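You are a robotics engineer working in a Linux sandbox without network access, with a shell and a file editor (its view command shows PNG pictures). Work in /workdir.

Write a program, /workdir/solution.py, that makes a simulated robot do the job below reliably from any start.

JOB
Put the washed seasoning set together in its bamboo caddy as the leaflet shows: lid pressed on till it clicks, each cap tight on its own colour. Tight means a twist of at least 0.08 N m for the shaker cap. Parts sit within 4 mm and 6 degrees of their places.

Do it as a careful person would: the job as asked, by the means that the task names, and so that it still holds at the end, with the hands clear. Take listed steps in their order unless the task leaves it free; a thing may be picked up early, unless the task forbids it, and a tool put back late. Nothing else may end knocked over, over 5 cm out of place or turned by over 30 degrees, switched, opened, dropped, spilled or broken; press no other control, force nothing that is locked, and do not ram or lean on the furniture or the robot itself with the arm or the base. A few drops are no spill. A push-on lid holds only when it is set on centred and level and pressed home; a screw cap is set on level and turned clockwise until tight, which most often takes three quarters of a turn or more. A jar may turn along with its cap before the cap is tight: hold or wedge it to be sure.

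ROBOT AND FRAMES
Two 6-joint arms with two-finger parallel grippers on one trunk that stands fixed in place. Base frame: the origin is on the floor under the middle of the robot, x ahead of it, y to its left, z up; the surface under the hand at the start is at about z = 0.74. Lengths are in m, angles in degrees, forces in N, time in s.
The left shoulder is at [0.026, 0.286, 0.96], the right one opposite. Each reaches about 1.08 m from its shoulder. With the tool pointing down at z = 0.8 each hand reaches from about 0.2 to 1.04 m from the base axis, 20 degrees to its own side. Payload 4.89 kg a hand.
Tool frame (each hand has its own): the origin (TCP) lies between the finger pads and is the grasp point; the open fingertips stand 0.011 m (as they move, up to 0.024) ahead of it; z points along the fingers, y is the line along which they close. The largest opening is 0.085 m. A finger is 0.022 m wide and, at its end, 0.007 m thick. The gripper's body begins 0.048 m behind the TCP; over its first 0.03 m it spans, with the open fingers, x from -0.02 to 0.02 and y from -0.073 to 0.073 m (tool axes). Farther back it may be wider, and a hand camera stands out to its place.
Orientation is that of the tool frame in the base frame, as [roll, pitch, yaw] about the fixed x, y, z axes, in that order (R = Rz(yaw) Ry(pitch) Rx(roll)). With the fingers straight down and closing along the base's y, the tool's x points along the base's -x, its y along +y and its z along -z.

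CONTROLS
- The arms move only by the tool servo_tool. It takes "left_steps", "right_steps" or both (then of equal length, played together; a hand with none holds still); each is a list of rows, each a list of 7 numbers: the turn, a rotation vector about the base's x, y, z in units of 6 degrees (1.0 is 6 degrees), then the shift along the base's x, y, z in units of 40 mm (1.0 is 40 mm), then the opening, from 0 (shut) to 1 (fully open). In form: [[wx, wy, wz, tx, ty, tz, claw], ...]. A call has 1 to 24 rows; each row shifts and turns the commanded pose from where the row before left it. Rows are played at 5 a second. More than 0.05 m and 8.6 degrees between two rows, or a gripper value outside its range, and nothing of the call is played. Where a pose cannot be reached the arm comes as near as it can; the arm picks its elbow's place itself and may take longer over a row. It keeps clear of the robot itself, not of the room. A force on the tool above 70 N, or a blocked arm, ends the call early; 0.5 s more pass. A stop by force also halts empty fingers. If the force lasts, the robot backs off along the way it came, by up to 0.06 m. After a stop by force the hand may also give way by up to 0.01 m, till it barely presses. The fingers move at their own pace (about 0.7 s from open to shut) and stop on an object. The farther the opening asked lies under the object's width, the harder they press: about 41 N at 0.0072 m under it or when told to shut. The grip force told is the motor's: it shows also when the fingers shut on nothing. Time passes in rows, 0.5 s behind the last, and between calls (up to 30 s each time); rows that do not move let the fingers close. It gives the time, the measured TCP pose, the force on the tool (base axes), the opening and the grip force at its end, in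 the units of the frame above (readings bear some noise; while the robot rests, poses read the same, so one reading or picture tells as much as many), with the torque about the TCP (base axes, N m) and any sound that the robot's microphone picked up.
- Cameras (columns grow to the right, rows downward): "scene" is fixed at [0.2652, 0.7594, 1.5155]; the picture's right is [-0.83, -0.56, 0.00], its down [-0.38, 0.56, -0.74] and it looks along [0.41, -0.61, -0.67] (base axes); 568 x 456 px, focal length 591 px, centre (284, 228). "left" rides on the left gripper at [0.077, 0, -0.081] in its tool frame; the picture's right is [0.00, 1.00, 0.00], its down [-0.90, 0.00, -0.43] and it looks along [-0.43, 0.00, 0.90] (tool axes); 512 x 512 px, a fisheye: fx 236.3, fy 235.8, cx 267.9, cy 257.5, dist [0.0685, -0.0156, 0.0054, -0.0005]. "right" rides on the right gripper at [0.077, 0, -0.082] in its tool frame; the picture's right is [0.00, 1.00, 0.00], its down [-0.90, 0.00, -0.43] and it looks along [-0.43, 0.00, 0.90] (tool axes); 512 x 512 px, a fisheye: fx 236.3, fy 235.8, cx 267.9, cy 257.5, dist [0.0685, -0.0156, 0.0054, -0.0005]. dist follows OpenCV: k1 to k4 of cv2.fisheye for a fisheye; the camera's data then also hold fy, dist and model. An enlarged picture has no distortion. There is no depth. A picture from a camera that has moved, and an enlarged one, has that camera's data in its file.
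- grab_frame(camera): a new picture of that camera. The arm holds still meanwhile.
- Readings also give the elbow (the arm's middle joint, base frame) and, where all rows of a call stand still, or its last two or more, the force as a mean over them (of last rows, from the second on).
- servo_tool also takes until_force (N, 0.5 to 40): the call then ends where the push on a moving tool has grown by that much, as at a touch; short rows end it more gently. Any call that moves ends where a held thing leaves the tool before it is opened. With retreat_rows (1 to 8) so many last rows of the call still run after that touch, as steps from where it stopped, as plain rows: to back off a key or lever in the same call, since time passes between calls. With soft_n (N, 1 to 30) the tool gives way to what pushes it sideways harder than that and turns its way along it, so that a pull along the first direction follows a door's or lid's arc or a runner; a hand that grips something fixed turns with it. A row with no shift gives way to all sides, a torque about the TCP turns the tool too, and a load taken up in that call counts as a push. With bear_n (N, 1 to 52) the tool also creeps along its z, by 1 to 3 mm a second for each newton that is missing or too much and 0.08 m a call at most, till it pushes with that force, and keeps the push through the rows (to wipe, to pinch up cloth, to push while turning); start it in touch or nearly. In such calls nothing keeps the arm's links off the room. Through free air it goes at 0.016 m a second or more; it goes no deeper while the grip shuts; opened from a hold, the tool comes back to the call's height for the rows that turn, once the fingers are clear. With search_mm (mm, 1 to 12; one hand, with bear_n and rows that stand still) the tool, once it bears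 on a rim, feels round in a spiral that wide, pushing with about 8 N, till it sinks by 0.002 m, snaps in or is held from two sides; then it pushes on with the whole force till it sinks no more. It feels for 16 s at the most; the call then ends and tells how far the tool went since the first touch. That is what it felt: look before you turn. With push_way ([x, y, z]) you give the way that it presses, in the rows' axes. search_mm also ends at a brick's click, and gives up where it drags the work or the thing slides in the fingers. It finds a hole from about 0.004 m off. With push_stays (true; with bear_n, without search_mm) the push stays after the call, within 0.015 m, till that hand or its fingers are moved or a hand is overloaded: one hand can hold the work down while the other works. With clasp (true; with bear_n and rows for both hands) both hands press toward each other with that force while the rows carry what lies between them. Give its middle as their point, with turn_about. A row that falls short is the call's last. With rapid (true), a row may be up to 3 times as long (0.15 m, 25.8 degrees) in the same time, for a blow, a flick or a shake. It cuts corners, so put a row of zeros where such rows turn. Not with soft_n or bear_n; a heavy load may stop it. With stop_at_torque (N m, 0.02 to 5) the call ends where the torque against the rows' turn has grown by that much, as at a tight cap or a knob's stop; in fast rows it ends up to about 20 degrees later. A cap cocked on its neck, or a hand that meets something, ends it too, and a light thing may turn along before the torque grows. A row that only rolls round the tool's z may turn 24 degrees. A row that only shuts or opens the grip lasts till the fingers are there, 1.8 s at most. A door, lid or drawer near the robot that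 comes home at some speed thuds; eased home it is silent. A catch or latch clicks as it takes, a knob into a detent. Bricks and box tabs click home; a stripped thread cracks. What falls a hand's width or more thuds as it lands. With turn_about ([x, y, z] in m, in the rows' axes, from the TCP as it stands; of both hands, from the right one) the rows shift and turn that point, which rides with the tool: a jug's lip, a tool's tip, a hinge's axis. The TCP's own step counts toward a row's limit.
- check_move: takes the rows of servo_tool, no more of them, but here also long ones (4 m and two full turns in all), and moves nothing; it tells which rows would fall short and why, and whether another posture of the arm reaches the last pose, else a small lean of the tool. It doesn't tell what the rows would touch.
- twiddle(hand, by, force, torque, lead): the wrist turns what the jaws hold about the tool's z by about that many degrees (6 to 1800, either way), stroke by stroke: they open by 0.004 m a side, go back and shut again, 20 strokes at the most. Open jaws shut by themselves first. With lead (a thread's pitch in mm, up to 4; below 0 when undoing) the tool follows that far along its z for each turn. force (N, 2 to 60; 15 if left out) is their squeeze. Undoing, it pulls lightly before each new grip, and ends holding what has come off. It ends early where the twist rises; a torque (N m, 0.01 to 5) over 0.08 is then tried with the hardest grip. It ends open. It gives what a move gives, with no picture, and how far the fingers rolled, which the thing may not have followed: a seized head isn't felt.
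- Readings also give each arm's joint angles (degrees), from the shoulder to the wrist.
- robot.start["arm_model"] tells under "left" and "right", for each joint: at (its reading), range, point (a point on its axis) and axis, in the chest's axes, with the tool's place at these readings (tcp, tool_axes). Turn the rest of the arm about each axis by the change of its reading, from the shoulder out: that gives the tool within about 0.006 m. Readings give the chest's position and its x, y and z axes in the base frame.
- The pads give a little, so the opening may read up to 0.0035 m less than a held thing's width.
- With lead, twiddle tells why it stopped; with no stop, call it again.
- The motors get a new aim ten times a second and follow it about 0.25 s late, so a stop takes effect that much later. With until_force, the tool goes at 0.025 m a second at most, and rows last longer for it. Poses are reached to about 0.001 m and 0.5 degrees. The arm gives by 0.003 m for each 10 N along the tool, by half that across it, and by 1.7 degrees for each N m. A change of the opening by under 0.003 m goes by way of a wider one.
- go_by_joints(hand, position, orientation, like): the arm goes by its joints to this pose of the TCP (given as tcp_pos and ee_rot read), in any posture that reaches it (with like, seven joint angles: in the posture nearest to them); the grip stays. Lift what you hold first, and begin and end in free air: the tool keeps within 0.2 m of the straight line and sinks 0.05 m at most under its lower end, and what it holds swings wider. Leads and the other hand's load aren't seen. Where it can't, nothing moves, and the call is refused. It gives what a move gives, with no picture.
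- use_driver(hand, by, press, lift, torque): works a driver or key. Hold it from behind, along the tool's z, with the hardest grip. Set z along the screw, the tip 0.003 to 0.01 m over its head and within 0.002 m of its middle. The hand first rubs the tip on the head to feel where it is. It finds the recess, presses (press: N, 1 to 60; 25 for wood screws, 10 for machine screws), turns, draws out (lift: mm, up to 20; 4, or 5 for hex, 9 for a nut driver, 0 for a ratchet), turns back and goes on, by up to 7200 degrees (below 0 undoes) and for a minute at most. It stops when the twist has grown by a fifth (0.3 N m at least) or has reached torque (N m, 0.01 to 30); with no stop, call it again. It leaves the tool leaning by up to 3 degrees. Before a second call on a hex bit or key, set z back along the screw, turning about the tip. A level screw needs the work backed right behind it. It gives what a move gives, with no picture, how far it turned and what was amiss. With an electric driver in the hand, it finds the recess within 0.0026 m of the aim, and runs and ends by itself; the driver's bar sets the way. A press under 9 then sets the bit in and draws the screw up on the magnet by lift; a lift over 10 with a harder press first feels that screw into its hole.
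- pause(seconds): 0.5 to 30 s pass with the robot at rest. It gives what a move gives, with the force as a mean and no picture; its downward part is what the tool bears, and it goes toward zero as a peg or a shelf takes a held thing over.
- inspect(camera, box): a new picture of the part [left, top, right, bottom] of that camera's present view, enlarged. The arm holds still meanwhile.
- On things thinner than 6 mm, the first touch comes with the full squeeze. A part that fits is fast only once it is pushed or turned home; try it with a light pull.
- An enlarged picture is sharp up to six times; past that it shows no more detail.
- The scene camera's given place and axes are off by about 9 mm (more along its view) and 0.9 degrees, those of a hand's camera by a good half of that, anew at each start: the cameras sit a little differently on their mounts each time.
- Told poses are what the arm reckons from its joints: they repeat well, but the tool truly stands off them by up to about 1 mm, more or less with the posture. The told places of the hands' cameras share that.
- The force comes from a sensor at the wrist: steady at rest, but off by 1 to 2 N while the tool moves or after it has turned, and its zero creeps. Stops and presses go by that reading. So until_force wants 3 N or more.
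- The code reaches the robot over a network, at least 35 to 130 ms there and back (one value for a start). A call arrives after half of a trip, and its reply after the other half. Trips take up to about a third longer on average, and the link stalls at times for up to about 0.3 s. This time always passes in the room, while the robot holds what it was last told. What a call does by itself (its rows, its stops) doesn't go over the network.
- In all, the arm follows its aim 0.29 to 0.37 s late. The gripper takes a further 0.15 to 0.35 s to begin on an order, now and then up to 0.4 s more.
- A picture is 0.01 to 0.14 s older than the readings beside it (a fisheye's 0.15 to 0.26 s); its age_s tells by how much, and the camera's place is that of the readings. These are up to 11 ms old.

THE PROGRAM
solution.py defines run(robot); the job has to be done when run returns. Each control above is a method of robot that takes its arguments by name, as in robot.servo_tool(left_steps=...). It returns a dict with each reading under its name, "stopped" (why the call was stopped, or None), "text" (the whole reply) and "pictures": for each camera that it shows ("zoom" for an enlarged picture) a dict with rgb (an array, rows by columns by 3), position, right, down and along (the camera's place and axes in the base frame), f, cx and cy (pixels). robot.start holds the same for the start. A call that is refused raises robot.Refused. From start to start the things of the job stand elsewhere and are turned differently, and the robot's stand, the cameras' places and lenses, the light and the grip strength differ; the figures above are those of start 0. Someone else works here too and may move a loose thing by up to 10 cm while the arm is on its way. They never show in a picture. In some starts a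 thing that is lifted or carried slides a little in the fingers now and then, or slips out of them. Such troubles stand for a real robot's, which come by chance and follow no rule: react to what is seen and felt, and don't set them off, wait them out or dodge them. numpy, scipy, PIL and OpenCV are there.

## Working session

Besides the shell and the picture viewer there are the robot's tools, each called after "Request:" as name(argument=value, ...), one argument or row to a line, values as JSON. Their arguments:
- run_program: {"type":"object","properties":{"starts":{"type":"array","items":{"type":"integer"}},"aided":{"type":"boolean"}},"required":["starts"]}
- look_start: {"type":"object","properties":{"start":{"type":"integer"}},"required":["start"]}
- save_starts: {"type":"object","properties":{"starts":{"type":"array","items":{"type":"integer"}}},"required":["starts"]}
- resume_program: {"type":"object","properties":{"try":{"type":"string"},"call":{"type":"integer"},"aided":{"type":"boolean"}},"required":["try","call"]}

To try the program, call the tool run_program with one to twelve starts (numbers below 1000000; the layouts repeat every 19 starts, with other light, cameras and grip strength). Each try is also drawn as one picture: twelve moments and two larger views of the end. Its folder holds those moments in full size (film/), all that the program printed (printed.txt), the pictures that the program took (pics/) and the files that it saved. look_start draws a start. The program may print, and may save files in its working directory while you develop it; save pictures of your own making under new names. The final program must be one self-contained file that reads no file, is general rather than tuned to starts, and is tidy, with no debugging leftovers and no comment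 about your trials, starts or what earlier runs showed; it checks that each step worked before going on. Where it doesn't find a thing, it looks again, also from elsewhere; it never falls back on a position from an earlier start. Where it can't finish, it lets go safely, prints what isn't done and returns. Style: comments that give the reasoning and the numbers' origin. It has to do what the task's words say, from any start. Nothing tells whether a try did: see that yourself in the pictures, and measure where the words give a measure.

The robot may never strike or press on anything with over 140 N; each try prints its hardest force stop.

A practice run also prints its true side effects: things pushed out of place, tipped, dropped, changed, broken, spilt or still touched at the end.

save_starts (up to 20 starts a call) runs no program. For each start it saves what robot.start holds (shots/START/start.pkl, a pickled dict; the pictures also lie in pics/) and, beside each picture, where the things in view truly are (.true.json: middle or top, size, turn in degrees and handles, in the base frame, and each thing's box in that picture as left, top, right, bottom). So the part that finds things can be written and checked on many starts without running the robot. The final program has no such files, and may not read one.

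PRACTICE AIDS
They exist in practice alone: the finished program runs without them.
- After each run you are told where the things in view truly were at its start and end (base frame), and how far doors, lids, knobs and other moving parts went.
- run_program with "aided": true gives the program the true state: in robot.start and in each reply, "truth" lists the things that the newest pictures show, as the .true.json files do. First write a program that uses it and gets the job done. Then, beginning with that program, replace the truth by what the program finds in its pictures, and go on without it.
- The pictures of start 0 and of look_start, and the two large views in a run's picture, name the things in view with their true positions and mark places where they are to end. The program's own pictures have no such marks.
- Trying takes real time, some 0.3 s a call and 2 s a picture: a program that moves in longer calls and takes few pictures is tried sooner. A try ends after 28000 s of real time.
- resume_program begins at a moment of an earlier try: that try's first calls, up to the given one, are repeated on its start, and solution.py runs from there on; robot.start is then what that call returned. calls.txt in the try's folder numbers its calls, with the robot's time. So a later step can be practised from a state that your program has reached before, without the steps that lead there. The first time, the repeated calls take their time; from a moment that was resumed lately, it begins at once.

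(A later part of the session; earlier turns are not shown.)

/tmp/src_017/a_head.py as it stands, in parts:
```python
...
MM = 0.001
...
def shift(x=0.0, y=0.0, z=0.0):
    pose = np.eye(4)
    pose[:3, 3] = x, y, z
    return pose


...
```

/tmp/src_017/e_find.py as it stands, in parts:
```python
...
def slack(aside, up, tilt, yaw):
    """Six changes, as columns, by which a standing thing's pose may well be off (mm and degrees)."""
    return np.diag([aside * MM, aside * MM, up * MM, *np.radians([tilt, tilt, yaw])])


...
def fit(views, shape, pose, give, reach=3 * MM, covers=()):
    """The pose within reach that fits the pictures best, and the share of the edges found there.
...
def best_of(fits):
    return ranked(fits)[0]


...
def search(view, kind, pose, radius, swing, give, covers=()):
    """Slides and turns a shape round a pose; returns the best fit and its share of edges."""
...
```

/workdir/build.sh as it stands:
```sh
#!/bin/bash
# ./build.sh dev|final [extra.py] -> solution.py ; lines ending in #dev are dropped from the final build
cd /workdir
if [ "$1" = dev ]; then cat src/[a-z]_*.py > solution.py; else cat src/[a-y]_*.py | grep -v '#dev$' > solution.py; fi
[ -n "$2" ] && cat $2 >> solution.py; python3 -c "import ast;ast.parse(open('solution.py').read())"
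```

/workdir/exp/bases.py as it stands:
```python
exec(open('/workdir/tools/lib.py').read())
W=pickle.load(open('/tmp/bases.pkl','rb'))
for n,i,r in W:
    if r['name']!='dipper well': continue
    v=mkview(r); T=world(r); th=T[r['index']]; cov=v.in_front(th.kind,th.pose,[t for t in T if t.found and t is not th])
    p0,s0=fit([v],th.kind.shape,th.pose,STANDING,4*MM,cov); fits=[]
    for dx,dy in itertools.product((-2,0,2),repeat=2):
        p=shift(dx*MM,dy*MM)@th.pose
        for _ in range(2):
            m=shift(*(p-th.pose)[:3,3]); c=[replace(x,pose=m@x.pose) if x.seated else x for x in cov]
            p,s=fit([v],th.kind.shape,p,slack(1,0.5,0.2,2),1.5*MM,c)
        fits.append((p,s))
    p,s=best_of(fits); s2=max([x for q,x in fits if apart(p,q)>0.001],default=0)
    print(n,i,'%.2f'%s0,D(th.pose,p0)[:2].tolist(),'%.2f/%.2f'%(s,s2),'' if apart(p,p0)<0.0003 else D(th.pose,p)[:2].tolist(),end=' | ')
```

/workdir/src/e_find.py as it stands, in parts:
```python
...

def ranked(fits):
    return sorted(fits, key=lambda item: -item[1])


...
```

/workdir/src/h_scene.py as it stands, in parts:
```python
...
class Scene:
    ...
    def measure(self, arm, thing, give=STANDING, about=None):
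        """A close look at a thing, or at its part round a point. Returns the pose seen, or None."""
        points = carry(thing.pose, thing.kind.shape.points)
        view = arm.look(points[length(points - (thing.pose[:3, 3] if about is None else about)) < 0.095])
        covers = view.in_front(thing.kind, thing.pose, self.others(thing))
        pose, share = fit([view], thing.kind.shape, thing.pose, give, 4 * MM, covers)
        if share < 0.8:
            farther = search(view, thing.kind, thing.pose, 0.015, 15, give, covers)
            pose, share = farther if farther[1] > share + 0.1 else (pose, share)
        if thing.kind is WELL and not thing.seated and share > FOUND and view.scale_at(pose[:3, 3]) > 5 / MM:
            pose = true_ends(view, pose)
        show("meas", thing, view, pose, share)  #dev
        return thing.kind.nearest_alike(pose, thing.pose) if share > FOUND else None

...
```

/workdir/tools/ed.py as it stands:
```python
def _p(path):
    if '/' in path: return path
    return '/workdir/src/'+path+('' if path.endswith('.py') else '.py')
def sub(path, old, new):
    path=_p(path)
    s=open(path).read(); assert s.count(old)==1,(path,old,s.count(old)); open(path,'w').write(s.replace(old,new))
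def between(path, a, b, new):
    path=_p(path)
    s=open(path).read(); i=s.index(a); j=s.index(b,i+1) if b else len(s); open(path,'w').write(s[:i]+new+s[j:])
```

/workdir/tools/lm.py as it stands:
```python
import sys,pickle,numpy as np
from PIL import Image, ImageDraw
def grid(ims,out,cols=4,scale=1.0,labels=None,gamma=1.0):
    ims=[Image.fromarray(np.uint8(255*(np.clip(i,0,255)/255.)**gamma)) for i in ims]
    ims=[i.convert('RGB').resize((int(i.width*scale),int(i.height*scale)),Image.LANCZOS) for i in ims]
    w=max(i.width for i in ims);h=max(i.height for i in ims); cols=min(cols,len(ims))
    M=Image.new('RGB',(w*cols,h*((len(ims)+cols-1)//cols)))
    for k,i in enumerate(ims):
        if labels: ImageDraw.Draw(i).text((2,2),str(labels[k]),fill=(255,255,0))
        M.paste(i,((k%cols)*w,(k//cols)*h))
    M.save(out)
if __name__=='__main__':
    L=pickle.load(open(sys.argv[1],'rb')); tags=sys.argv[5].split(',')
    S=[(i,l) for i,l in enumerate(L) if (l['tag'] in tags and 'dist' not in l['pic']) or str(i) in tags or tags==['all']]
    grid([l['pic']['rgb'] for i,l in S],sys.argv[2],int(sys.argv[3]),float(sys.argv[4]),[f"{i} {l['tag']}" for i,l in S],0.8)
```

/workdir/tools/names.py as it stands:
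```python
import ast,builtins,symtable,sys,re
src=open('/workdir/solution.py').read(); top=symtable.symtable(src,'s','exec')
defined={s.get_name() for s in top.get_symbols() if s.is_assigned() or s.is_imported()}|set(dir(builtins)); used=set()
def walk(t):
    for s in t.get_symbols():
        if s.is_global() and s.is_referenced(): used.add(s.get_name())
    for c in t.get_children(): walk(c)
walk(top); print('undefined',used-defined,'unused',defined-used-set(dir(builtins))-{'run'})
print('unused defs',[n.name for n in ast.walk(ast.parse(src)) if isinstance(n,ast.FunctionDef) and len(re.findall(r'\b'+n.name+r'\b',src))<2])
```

```bash
cd /workdir; cat src/f_arm.py src/g_plan.py src/z_dev.py
```

```text
# ---------------------------------------------------------------- the arms

class Trouble(Exception):
    """A step did not go as it should."""


class GiveUp(Exception):
    """The job cannot be finished."""


class Arm:
    """One arm with its gripper and camera. Openings are in mm."""

    def __init__(self, robot, side, readings):
        self.robot, self.side, self.readings = robot, side, readings
        self.sign = 1 if side == "left" else -1
        self.bias = np.zeros(6)                   # how the readings differ from the poses that come with pictures
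        self.aim = self.pose                      # the commanded pose, from which rows count
        self.claw = min(self.opening, FULLY_OPEN)
        self.told_mount = self.mount = inverse(self.pose) @ camera_pose(robot.start["pictures"][side])
        self.calibrated = False

        model = robot.start["arm_model"][side]
        joints = np.array(model["point"]) + readings["chest position"]
        hinge = np.array(model["axis"][1])
        self.base = joints[0]
        self.sidestep = (joints[6] - joints[0]) @ hinge
        self.wrist_link = (joints[6] - joints[5]) @ model["axis"][5] * self.sign
        self.tool_length = abs((model["tcp"] - np.array(model["point"][5])) @ model["axis"][6])
        # Upper arm and forearm, less 6 mm, which keeps the elbow bent by 14 degrees or more.
        self.span = sum(length(np.cross(joints[k + 1] - joints[k], hinge)) for k in (2, 3)) - 6 * MM

    @property
    def pose(self):
        pose = shift(*self.readings[f"{self.side}_tcp_pos"])
        pose[:3, :3] = Rotation.from_euler("xyz", self.readings[f"{self.side}_ee_rot"], degrees=True).as_matrix()
        return nudged(pose, -self.bias)

    @property
    def opening(self):
        return self.readings[f"{self.side}_opening"] / MM

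    @property
    def force(self):
        return np.array(self.readings[f"{self.side}_ft_force"])

    @property
    def twist(self):
        """The torque about the plumb line, positive where it opposes a clockwise turn."""
        return self.readings[f"{self.side}_ft_torque"][2]

    def grips(self, width):
        """Whether the fingers have shut on something that wide; the pads give by up to 3.5 mm."""
        return max(width - 4, 1.0) < self.opening < width + 3

    def wrist(self, poses):
        """For tool poses: the wrist's three bends, from the hand to the forearm, and the arm's heading."""
        last = poses[..., :3, 3] - self.tool_length * poses[..., :3, 2]
        out = last - self.base
        heading = np.arctan2(out[..., 1], out[..., 0]) - np.arcsin(self.sidestep / length(out[..., :2]))
        hinge = np.stack([-np.sin(heading), np.cos(heading), 0 * heading], axis=-1)
        middle = last - self.wrist_link * unit(np.cross(poses[..., :3, 2], hinge))
        return last, middle, middle - self.sidestep * hinge, heading

    def posture(self, poses):
        """For tool poses: the reach to spare (m), the last joint's angle and the arm's heading (degrees)."""
        last, middle, first, heading = self.wrist(poses)
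        roll = np.arctan2(*(np.sum(poses[..., :3, axis] * (middle - last), axis=-1) for axis in (1, 0)))
        return self.span - length(first - self.base), np.degrees(roll), np.degrees(heading)

    def links(self, pose):
        """Points along the middle of the wrist and the forearm, which a leaning hand brings low."""
        *bends, first, _ = self.wrist(pose)
        elbow = (first + self.base + UP * np.sqrt(max(0.0, self.span ** 2 - length(first - self.base) ** 2))) / 2
        return np.concatenate([np.linspace(*ends, 8) for ends in itertools.pairwise([*bends, first, elbow])])

    def reaches(self, poses, spare=0.0):
        """The last joint ends at 175 degrees; 10 are kept for corrections."""
        left, roll, _ = self.posture(poses)
        return (left >= spare) & (np.abs(roll) <= 165)

    def line(self, start, goal, step=0.04, ease=True):
        """Poses for the rows of a straight move. The hand rolls the way that its last joint allows."""
        ends = []
        for pose in (start, goal):
            lean = spin_between(-UP, pose[:3, 2])
            _, roll, heading = self.posture(pose)
            yaw = yaw_of(nudged(pose, np.r_[0, 0, 0, -lean]) @ DOWN)
            ends.append(np.r_[pose[:3, 3], lean, np.radians(roll + heading + wrapped(yaw - roll - heading))])
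        way = ends[1] - ends[0]
        rows = max(length(way[:3]) / step, (length(way[3:6]) + abs(way[6])) / np.radians(7.5), 1)
        pace = np.ones(int(np.ceil(rows)))
        if ease and rows > 1:
            pace = np.convolve(pace, [1, 1, 1])
        between = ends[0] + np.outer(np.cumsum(pace) / pace.sum(), way)
        return [nudged(turn("z", np.degrees(state[6])) @ DOWN, state[:6]) for state in between]

    def drawn_in(self, pose):
        """The pose, moved toward the shoulder as far as is needed to reach it."""
        for _ in range(3):
            inward = unit((self.base - pose[:3, 3]) * [1, 1, 0])
            pose = shift(*inward * max(0.0, -self.posture(pose)[0])) @ pose
        return pose

    def match_readings(self, poses, cameras):
        """Brings the readings in line with the cameras' poses, which differ from them by up to 1 mm.

        The pairs are spread evenly round the hand's axis. So their mean difference is the part
        that is fixed in the room, and what remains turns with the hand and belongs to the mount.
        """
        pairs = list(zip(poses, cameras))
        bias = np.mean([change_between(camera @ inverse(self.told_mount), pose) for pose, camera in pairs], axis=0)
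        rest = [change_between(self.told_mount, inverse(nudged(pose, -bias)) @ camera) for pose, camera in pairs]
        self.told_mount = nudged(self.told_mount, np.mean(rest, axis=0))
        self.bias, self.aim = self.bias + bias, nudged(self.aim, -bias)

    def call(self, control, **arguments):
        try:
            reply = getattr(self.robot, control)(**arguments)
        except self.robot.Refused as refusal:
            raise Trouble(f"{control} was refused: {refusal}") from refusal
        self.readings.update(reply)
        return reply

    def play(self, poses, may_stop=False, **options):
        """Moves through the poses, one row each, and returns the last reply."""
        for first in range(0, len(poses), 24):
            part = [self.drawn_in(pose) for pose in poses[first:first + 24]]
            changes = map(change_between, [self.aim, *part], part)
            rows = [np.r_[np.degrees(c[3:]) / 6, c[:3] / 0.04, self.claw / FULLY_OPEN].tolist() for c in changes]
            reply = self.call("servo_tool", **{f"{self.side}_steps": rows}, **options)
            short = "out of reach" in reply["text"]
            self.aim = self.pose if reply["stopped"] or short else part[-1]
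            if short or (reply["stopped"] and not may_stop):
                raise Trouble(reply["stopped"] or f"the {self.side} hand could not reach its aim")
            if reply["stopped"]:
                break
        return reply

    def move(self, goal, step=0.04):
        return self.play(self.line(self.aim, goal, step))

    def rise(self, height, step=0.015):
        return self.move(shift(z=height) @ self.aim, step)

    def feel(self, *goals, force=4.0):
        """Moves slowly by way of the goals until it meets something; tells whether it did."""
        poses = [pose for leg in itertools.pairwise([self.aim, *goals]) for pose in self.line(*leg, 4 * MM, ease=False)]
        return bool(self.play(poses, may_stop=True, until_force=force)["stopped"])

    def settle(self):
        """Waits in free air: pictures are up to 0.26 s older than the pose that comes with them."""
        self.call("pause", seconds=0.5)
        off = change_between(self.aim, self.pose)
        # More than the arm's own 1 mm and 0.5 degrees: a stop or a push has changed the command.
        if length(off[:3]) > 1.0 * MM or length(off[3:]) > np.radians(0.6):
            self.aim = self.pose

    def set_claw(self, opening):
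        self.claw = float(np.clip(opening, 0, FULLY_OPEN))
        return self.play([self.aim] * 2)

    def look(self, points=None):
        """A picture from the hand's camera, enlarged round these points if they lie close enough together."""
        opening = round(max(self.opening, 0))
        picture = None
        if points is not None:
            whole = View(self.robot.start["pictures"][self.side], self.pose, self.mount, opening)
            pixels = whole.pixels(points)
            low, high, size = pixels.min(axis=0), pixels.max(axis=0), whole.rgb.shape[0]
            # No finer than the sharp six times; a wide box would be stretched at its edges and gain nothing.
            half = max((high - low).max() / 2 + 8, size / 12)
            if half < size / 3.6:
                middle = np.clip((low + high) / 2, half, size - half)
                box = [int(round(value)) for value in (*(middle - half), *(middle + half))]
                picture = self.call("inspect", camera=self.side, box=box)["pictures"]["zoom"]
        if picture is None:
            picture = self.call("grab_frame", camera=self.side)["pictures"][self.side]
        return View(picture, camera_pose(picture) @ inverse(self.told_mount), self.mount, opening)


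def camera_pose(picture):
    pose = shift(*picture["position"])
    axes = np.c_[picture["right"], picture["down"], picture["along"]]
    pose[:3, :3] = Rotation.from_matrix(axes).as_matrix()
    return pose


# ---------------------------------------------------------------- planning

@dataclass(eq=False)
class Grasp:
    grip: Grip
    lean: int
    tool: np.ndarray    # in the part's frame

    @property
    def opened(self):
        return round(self.grip.width + 2 * self.grip.gap)


@dataclass(eq=False)
class Transfer:
    cost: float
    thing: Thing
    arm: Arm
    grasp: Grasp
    goal: np.ndarray            # the part's pose at the end
    seat: np.ndarray = None     # the same in its base's frame; None where it is only set on the table

    @property
    def arrived(self):
        return self.thing.rests_at(self.goal, 3 * MM if self.seat is None else self.thing.proud)


def tip_poses(grip):
    """Each lean of a grip with the pose of the fingertips, in the part's frame."""
    sides = (0, 180) if grip.x or grip.y or grip.ends else (0,)
    for around, side in itertools.product(range(0, 360, grip.every), sides):
        if grip.ends:
            yield 90, upright(0, 0, grip.width / 2 * MM, around) @ turn("x", 90) @ upright(0, 0, grip.low * MM, side) @ DOWN
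            continue
        for lean in range(grip.leans[0], grip.leans[1] + 1, 5):
            slant = np.radians(abs(lean))
            height = grip.low + PAD_HALF_WIDTH * np.sin(slant)
            if grip.righting:
                # The tips reach past the part's middle as far as the table and the fingers' links allow.
                past = min(0.4 * grip.width - PAD_HALF_WIDTH * abs(np.cos(slant)), 36 - grip.width / 2)
            else:
                past = (grip.top - height) / 2 * np.tan(slant)
            spot = turn("z", around) @ upright(grip.x * MM, grip.y * MM, height * MM, grip.yaw + side)
            yield lean, spot @ shift(-np.sign(lean) * past * MM) @ turn("y", lean) @ DOWN


@functools.lru_cache(maxsize=None)
def grasps_of(kind, righting):
    return [Grasp(grip, lean, tips @ shift(z=-fingertip(grip.width) * MM))
            for grip in kind.grips if grip.righting == righting for lean, tips in tip_poses(grip)]


def lean_cost(tools):
    """Leaning lengthens the reach but uses less of the pads. One way it also lowers the camera.

    Beyond 57 degrees the wrist would be on the table.
    """
    lean, slope = np.degrees([np.arccos(np.clip(-tools[..., 2, 2], -1, 1)), np.abs(tools[..., 2, 1])])
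    return np.where(lean < 57, lean * np.where(tools[..., 2, 0] < -0.01, 1.3, 1.0) + slope, np.inf)


def clearance(points, things, radius=0.0):
    """The least distance from balls round the points to the things, up to 30 mm."""
    least = 0.03 + radius
    for thing in things:
        near = points[length(points - thing.kind.middle(thing.pose)) < thing.kind.size + least]
        if len(near):
            least = min(least, thing.distance(near).min())
    return least - radius


def crowding(arm, tool, opening, things):
    """A cost for the hand at this pose: none with 8 mm of room all round, endless under 1 mm."""
    points, links = carry(tool, hand_points(opening)), arm.links(tool)
    bulk = points[hand_points(opening)[:, 2] < -0.02]
    room = min(clearance(points, things), bulk[:, 2].min() - TABLE,
               clearance(links, things, LINK_RADIUS), links[:, 2].min() - LINK_RADIUS - TABLE) / MM
    return np.inf if room < 1 or points[:, 2].min() < TABLE + MM else 0.7 * max(0.0, 8 - room) ** 2


STROKE_STEP = 7.5       # degrees in a row; the limit is 8.6
THREAD = 540            # degrees from setting a cap on to the end of its thread


def stroke(arm, tool, opening, centre, step, others):
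    """The poses through which a hand can swing on about a cap's plumb line."""
    poses = np.array([swung(tool, centre, angle) for angle in np.arange(step, 360 * np.sign(step), step)])
    poses = poses[:np.argmin(arm.reaches(poses, 2 * MM))]
    return list(itertools.takewhile(lambda pose: crowding(arm, pose, opening, others) < 25, poses))


def screwing_cost(arm, tool, opening, centre, others):
    """Five for each stroke. A leaning hand swings on a cone, of which the arm reaches only a part."""
    ahead, back = (STROKE_STEP * len(stroke(arm, tool, opening, centre, step, others))
                   for step in (-STROKE_STEP, STROKE_STEP))
    return 5 * (THREAD - ahead) / (ahead + back) if ahead >= 45 else np.inf


def best_transfer(arms, grasps, thing, start, goals, others, seating, limit=np.inf):
    """The cheapest way for one hand to bring a part to one of the goals, or None. No start: it is in the hand."""
    grasps = [grasp for grasp in grasps if grasp.grip.seating or not seating]
    if start is not None:
        # A part that is turned over about the line of closing needs that line about level.
        grasps = [grasp for grasp in grasps if (start @ grasp.tool)[2, 2] < -0.5
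                  and (not grasp.grip.righting or abs((start @ grasp.tool)[2, 1]) < 0.4)]
    if not grasps or not goals:
        return None
    tools = np.array([grasp.tool for grasp in grasps])
    puts = np.array(goals)[:, None] @ tools
    takes = puts if start is None else start @ tools
    dislikes = np.maximum(lean_cost(puts), lean_cost(takes)) + [grasp.grip.cost for grasp in grasps]
    for mishap in thing.mishaps:
        dislikes += 20 * (length(tools[:, :3, 3] - mishap[:3, 3]) < 0.015) * (np.abs(tools[:, :3, 1] @ mishap[:3, 1]) > 0.9)
    options = []
    for arm in arms:
        # The part must be able to go straight up and down; 3 mm are kept for what a closer look may change.
        spare = 0 if start is None else 3 * MM
        able = arm.reaches(puts, spare) & arm.reaches(shift(z=thing.depth * seating + 0.012) @ puts, spare)
        if start is not None:
            able &= arm.reaches(takes, spare) & arm.reaches(shift(z=0.05) @ takes)
        roll = arm.posture(puts)[1]
        costs = dislikes + (abs(roll) + abs(arm.posture(takes)[1] - roll)) / 60
        options += [(costs[i, k], arm, i, k) for i, k in zip(*np.nonzero(able & (costs < limit)))]
    best, at_start, at_goal = None, {}, {}
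    for cost, arm, i, k in sorted(options, key=lambda option: option[0]):
        if cost >= limit:
            break
        opened = grasps[k].opened
        if (arm, k) not in at_start:
            at_start[arm, k] = 0 if start is None else crowding(arm, takes[k], opened, others)
        cost += at_start[arm, k]
        if cost >= limit:
            continue
        key = arm, opened, (puts[i, k].round(4) + 0.0).tobytes()
        if key not in at_goal:
            at_goal[key] = crowding(arm, puts[i, k], opened, others)
            if seating and thing.kind is CAP:
                at_goal[key] += screwing_cost(arm, puts[i, k], opened, goals[i][:3, 3], others)
        cost += at_goal[key]
        if cost < limit:
            best, limit = Transfer(cost, thing, arm, grasps[k], goals[i]), cost
    return best


def resting_places(arms, thing, others, area, lying=False):
    """Some free places on the table for a part on its way, each as poses with a cost; the best first.

    `area` is a polygon that is known to be table. A place should leave 40 mm for the fingers
    and lie where both hands reach it upright.
    """
    kind, attitudes, radius = thing.kind, [np.eye(4)], thing.kind.radius
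    if lying:
        grip, radius = kind.grips[-1], kind.size
        underside = grip.every * round(np.degrees(np.arctan2(-thing.pose[2, 1], -thing.pose[2, 0])) / grip.every)
        # A part that stands on its head can be laid on any side.
        attitudes = [shift(z=grip.width / 2 * MM) @ turn("y", 90) @ upright(0, 0, -kind.height / 2, -side)
                     for side in (range(0, 360, 90) if tilt_of(thing.pose) > 135 else [underside])]
    low, high = area.min(axis=0), area.max(axis=0)
    grid = itertools.product(np.arange(low[0], high[0], 0.015), np.arange(low[1], high[1], 0.015))
    spots = np.array([(x, y, TABLE + 5 * MM) for x, y in grid if cv2.pointPolygonTest(area, (x, y), False) >= 0])
    room = np.full(len(spots), 1.0)
    for other in others:
        room = np.minimum(room, other.distance(spots) - radius)
        if other.kind in (FRAME, TUB):
            room[length(spots - other.pose[:3, 3]) < other.kind.radius] = 0
    spots = spots[:, :2]
    farthest = np.max([length(spots - arm.base[:2]) for arm in arms], axis=0)
    costs = 600 * np.maximum(0, 0.04 - room) + 100 * np.maximum(0, farthest - 0.86)
    costs += 10 * (length(spots - thing.base.pose[:2, 3]) + length(spots - thing.pose[:2, 3]))
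    costs[room < 0.012] = np.inf
    for _ in range(8):
        k = np.argmin(costs)
        if costs[k] < np.inf:
            yield [upright(*spots[k], TABLE, yaw) @ each for each in attitudes for yaw in range(0, 360, 30)], costs[k]
        costs[length(spots - spots[k]) < 0.06] = np.inf


def free_seats(arms, thing, others):
    """Where a part may go. Far seats come first, while their neighbours leave room for any grip."""
    seats = [thing.base.pose @ seat for seat in thing.seats]
    seats = [seat for seat in seats if not any(other.seated and other.kind is thing.kind
                                               and apart(other.pose, seat) < 0.02 for other in others)]
    far = [seat for seat in seats if all(arm.posture(shift(z=0.14) @ seat @ DOWN)[0] < 0 for arm in arms)]
    return [pose for seat in far or seats for pose in thing.kind.alike(seat)]


def plan(arms, thing, seats, others, area, fallen, begun=None):
    """The next transfer for a part: to one of its seats, or first to a place from where that goes better.

    A part that has fallen over is stood up on the table instead, or first laid down so that this
    can be done. If the part is in a hand already, `begun` is the transfer that it was taken for.
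    """
    if begun:
        first_leg = functools.partial(best_transfer, [begun.arm], [begun.grasp], thing, None)
    else:
        first_leg = functools.partial(best_transfer, arms, grasps_of(thing.kind, fallen), thing, thing.pose)
    goals = [pose for poses, _ in resting_places(arms, thing, others, area) for pose in poses] if fallen else seats
    best, limit = first_leg(goals, others, not fallen), np.inf
    if best:
        best.seat = None if fallen else inverse(thing.base.pose) @ best.goal
        # Setting a part down on the way is worth it only if it saves 25 degrees of lean or the like.
        limit = 0 if begun or best.arrived else best.cost - 25
    for poses, dislike in resting_places(arms, thing, others, area, fallen) if limit > 0 else ():
        # Poses in which it looks the same are one start for the second leg.
        unlike = len(poses) if fallen else max(1, thing.kind.period // 30)
        for k in range(unlike):
            first = dislike < limit and first_leg(poses[k::unlike], others, False, limit - dislike)
            if not first:
                continue
            cost = dislike + first.cost
            if goals:
                grasps = grasps_of(thing.kind, fallen)
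                second = best_transfer(arms, grasps, thing, first.goal, goals, others, not fallen, limit - cost)
                cost += second.cost if second else np.inf
            if cost < limit:
                best, limit = first, cost
    return best




DRAG = Grip(0, 0, 0, 0, 360, seating=False)


def plan_drag(arms, thing, others, area):
    """For a part that no grip gets at: shut fingertips on its top slide it to where there is more room or reach."""
    points, middle = carry(thing.pose, thing.kind.shape.points), thing.kind.middle(thing.pose)
    plumb = np.linspace(middle + thing.kind.size * UP, middle, 40)
    top = plumb[np.argmax(thing.distance(plumb) < MM)]
    grasps = [Grasp(DRAG, lean, inverse(thing.pose) @ upright(*top, yaw) @ turn("y", lean) @ shift(z=fingertip(0) * MM) @ DOWN)
              for yaw in range(0, 360, 30) for lean in range(-45, 46, 15)]
    centre = area.mean(axis=0)

    def rooms(move):
        return np.array([clearance(points + move, [other]) for other in others])

    def worth(move):
        spot = (middle + move)[:2]
        too_far = max(0.0, min(length(spot - arm.base[:2]) for arm in arms) - 0.8)
        astray = max(0.0, -cv2.pointPolygonTest(area, tuple(spot), True))
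        return rooms(move).sum() - 0.3 * too_far - astray - 0.05 * length(spot - centre)

    moves = [carry(turn("z", way), [far, 0, 0]) for way in range(0, 360, 20) for far in (0.015, 0.03, 0.05)]
    for move in sorted(moves, key=worth, reverse=True):
        if worth(move) < worth(0) + 3 * MM:
            break
        if all(np.all(rooms(share * move) > np.minimum(rooms(0), 5 * MM) - MM) for share in (0.3, 0.6, 1)):
            transfer = best_transfer(arms, grasps, thing, thing.pose, [shift(*move) @ thing.pose], others, False)
            if transfer:
                return transfer
    return None


# ======================================================================== DEV ONLY
import pickle, time, traceback
_LOG = open("log.txt", "w")
_VIEWS = []
_STATE = {"n": 0, "t": 0, "truth": None}
np.set_printoptions(suppress=True, linewidth=200)


def note(*a):
    print(f"[{_STATE['n']} {_STATE['t']:.0f}s]", *a, file=_LOG, flush=True)


def _d(a, b):
    return (change_between(a, b) * [1e3, 1e3, 1e3, 57.3, 57.3, 57.3]).round(1)


def show(tag, thing, view, pose, share):
    ref = inverse(view.tool) if tag == "held" else np.eye(4)
    note(f"  v{len(_VIEWS)}", tag, thing.name, "%.2f" % share, "F" if "dist" in view.lens else "", _d(ref @ thing.pose, ref @ pose) if thing.pose is not None and tag not in ("seek", "wide") else (pose[:3, 3].round(3).tolist(), round(yaw_of(pose))))
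    job = _STATE["job"]
    pic = dict(view.lens)
    pic["rgb"] = cv2.imencode(".png", np.uint8(pic["rgb"]))[1]
    _VIEWS.append(dict(tag=tag, name=thing.name, index=job.things.index(thing), pic=pic, tool=view.tool, mount=view.mount, opening=view.opening,
                       pose=pose, prior=thing.pose, share=share, world=[t.pose for t in job.things], found=[t.found for t in job.things], seated=[t.seated for t in job.things],
                       mounts=[a.mount for a in job.arms], n=_STATE["n"]))


class _Spy:
    def __init__(self, robot):
        self._robot, self.start, self.Refused = robot, robot.start, robot.Refused

    def __getattr__(self, name):
        def call(**kw):
            r = getattr(self._robot, name)(**kw)
            _STATE["n"] += 1
            _STATE["t"] = r.get("t", _STATE["t"])
            odd = [k for k in r["text"].split("\n") if not k.startswith(("left_", "right_", "t:", "chest", "left joints", "right joints", "taken")) and "times" not in k and "as much as was asked" not in k]
            if odd:
                note("   !", name, odd)
            return r
        return call


_run = run


def run(robot):
    t0 = time.time()
    try:
        _run(_Spy(robot))
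    except Exception:
        note(traceback.format_exc())
        print("CRASH", traceback.format_exc()[-300:])
    note("END real %.0f cpu %.0f" % (time.time() - t0, time.process_time()))
    pickle.dump(_VIEWS, open("views.pkl", "wb"))
```

```bash
cd /workdir; export OMP_NUM_THREADS=1 OPENBLAS_NUM_THREADS=1; cat tools/lib.py | head -40; time python3 exp/bases.py
```

```text
import pickle,json,sys,time,types,glob,os
sys.path.insert(0,'/workdir/tools')
for f in sorted(glob.glob('/workdir/src/[a-y]_*.py')): exec(compile(open(f).read(),f,'exec'))
from lm import grid
np.set_printoptions(suppress=True,linewidth=200,precision=3)
def note(*a): pass
def mkview(r):
    if r['pic']['rgb'].ndim<3: r['pic']['rgb']=cv2.imdecode(r['pic']['rgb'],1)
    return View(r['pic'],r['tool'],r['mount'],r['opening'])
def world(r):
    c=Thing('caddy',CADDY); T=[c,Thing('leaflet',LEAFLET)]+leaflet_steps(c)
    for t,p,f,se in zip(T,r['world'],r['found'],r['seated']): t.pose,t.found,t.seated=p,f,se
    return T
def overlay(view,items,scale=2,gamma=0.8,covers=()):
    im=np.uint8(255*(np.clip(view.rgb,0,255)/255)**gamma)
    im=cv2.resize(im,None,fx=scale,fy=scale,interpolation=cv2.INTER_CUBIC)
    for shape,pose,col in items:
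        try: o=Outline(view,shape,pose,covers)
        except Exception as e: print(e); continue
        for p in o.pixels:
            cv2.circle(im,tuple(int(round(v*16)) for v in (p+0.5)*scale-0.5),24,col,-1,cv2.LINE_AA,4)
    return im
def D(a,b): return (change_between(a,b)*[1e3,1e3,1e3,57.3,57.3,57.3]).round(1)
NAMES={'tub':'clear tub','dipper':'little dipper','lid':'tub lid','green shaker':'peppercorn shaker','yellow shaker':'cumin shaker','red shaker':'chilli shaker','green cap':'shaker cap','yellow cap':'shaker cap','red cap':'shaker cap','caddy':'bamboo caddy'}
def truth(s):
    s%=19; T={}
    for c in ('scene','left','right'):
        for t in json.load(open(f'/workdir/shots/{s}/pics/000_{c}.true.json'))['things']: T[(t['name'],tuple(t['centre']))]=t
    T=list(T.values())
    if s==8: T.append(dict(name='bamboo caddy',centre=[0.89,0.047,0.752],yaw=-90))
    if s==16: T.append(dict(name='bamboo caddy',centre=[0.84,0.047,0.752],yaw=-90))
    return T
012:39 79 0.79 [1.3, 0.6] 0.92/0.65  | 012:56 75 0.89 [-0.1, 0.9] 0.88/0.51  | 013:38 73 0.90 [0.3, 0.2] 0.87/0.65  | 013:40 71 0.50 [0.9, 1.3] 0.74/0.58 [2.7, 1.3] | 013:41 78 0.87 [1.0, -2.1] 0.85/0.56  | 013:43 71 0.65 [0.0, -1.5] 0.69/0.48  | 013:46 81 0.90 [0.2, 0.2] 0.96/0.81  | 013:53 89 0.78 [0.7, -1.0] 0.77/0.73  | 014:42 72 0.82 [0.7, -0.7] 0.83/0.56  | 014:44 69 0.86 [0.9, 0.1] 0.87/0.69 [1.7, 0.1] | 014:45 72 0.78 [0.7, -0.9] 0.79/0.65  | 014:47 70 0.84 [0.6, -0.3] 0.90/0.58  | 014:48 74 0.95 [1.2, 0.0] 0.96/0.74  | 014:49 71 0.79 [0.3, -0.1] 0.82/0.67  | 014:50 72 0.84 [-0.6, -2.7] 0.86/0.58  | 014:51 81 0.71 [-0.2, -0.7] 0.75/0.53  | 014:52 66 0.81 [1.1, -0.2] 0.91/0.72  | 014:54 86 0.82 [0.5, -0.6] 0.86/0.60  | 014:55 74 0.63 [0.1, 1.3] 0.73/0.49  | 014:55 76 0.59 [-1.3, 0.3] 0.49/0.44 [0.2, 1.2] |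 014:55 78 0.60 [-0.3, 0.1] 0.69/0.59  | 014:55 80 0.46 [-2.0, 0.5] 0.45/0.45 [2.6, -2.8] | 014:57 70 0.70 [0.5, 0.6] 0.72/0.49  | 015:905 72 0.45 [-0.3, -1.3] 0.83/0.53 [-4.0, -1.1] | 015:908 78 0.75 [0.7, -0.1] 0.86/0.69  | 016:913 82 0.67 [1.5, -1.1] 0.80/0.70  | 016:915 93 0.80 [0.7, 1.2] 0.83/0.48  | 016:917 68 0.92 [-0.4, -1.0] 0.92/0.73  | 017:918 73 0.83 [-0.3, 1.7] 0.88/0.66  | 017:919 86 0.59 [-3.2, -0.8] 0.73/0.63 [1.9, -0.9] | 017:920 103 0.78 [0.2, 0.4] 0.78/0.64  | 017:921 76 0.70 [1.9, -0.9] 0.82/0.60  | 017:922 72 0.79 [0.9, 0.7] 0.85/0.50  | 017:923 83 0.91 [0.5, 1.1] 0.84/0.65  | 017:924 81 0.88 [1.3, 2.1] 0.92/0.71  | 017:925 79 0.89 [-0.6, 1.0] 0.88/0.80  | 017:926 66 0.89 [0.7, 0.7] 0.94/0.67  | 017:927 82 0.77 [0.2, 1.4] 0.77/0.67  | 017:928 79 0.74 [0.8, -0.9] 0.81/0.51  | 017:929 75 0.76 [0.9, 0.1] 0.78/0.59  | 
real	0m20.519s
user	0m20.066s
sys	0m0.182s
```

```bash
cd /workdir; cat > /tmp/e.py <<'EOF'
exec(open('/workdir/tools/ed.py').read())
sub('e_find','''def ranked(fits):''','''def fit_hemmed_in(view, thing, covers):
    """The same for a seated part, whose neighbours' edges lie beside its own. If it is off its place, so are they."""
    fits = []
    for x, y in itertools.product((-2 * MM, 0, 2 * MM), repeat=2):
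        pose = shift(x, y) @ thing.pose
        for _ in range(2):
            move = shift(*(pose - thing.pose)[:3, 3])
            moved = [replace(cover, pose=move @ cover.pose) if cover.seated else cover for cover in covers]
            pose, share = fit([view], thing.kind.shape, pose, slack(1, 0.5, 0.2, 2), 1.5 * MM, moved)
        fits.append((pose, share))
    return best_of(fits)


def ranked(fits):''')
sub('h_scene','''        if share < 0.8:
            farther = search(''','''        if share < 0.8 and thing.seated:
            pose, share = best_of([(pose, share), fit_hemmed_in(view, thing, covers)])
        if share < 0.8:
            farther = search(''')
EOF
python3 /tmp/e.py; python3 tools/names.py; ./build.sh dev
```

```text
undefined set() unused set()
unused defs ['__getattr__']
```

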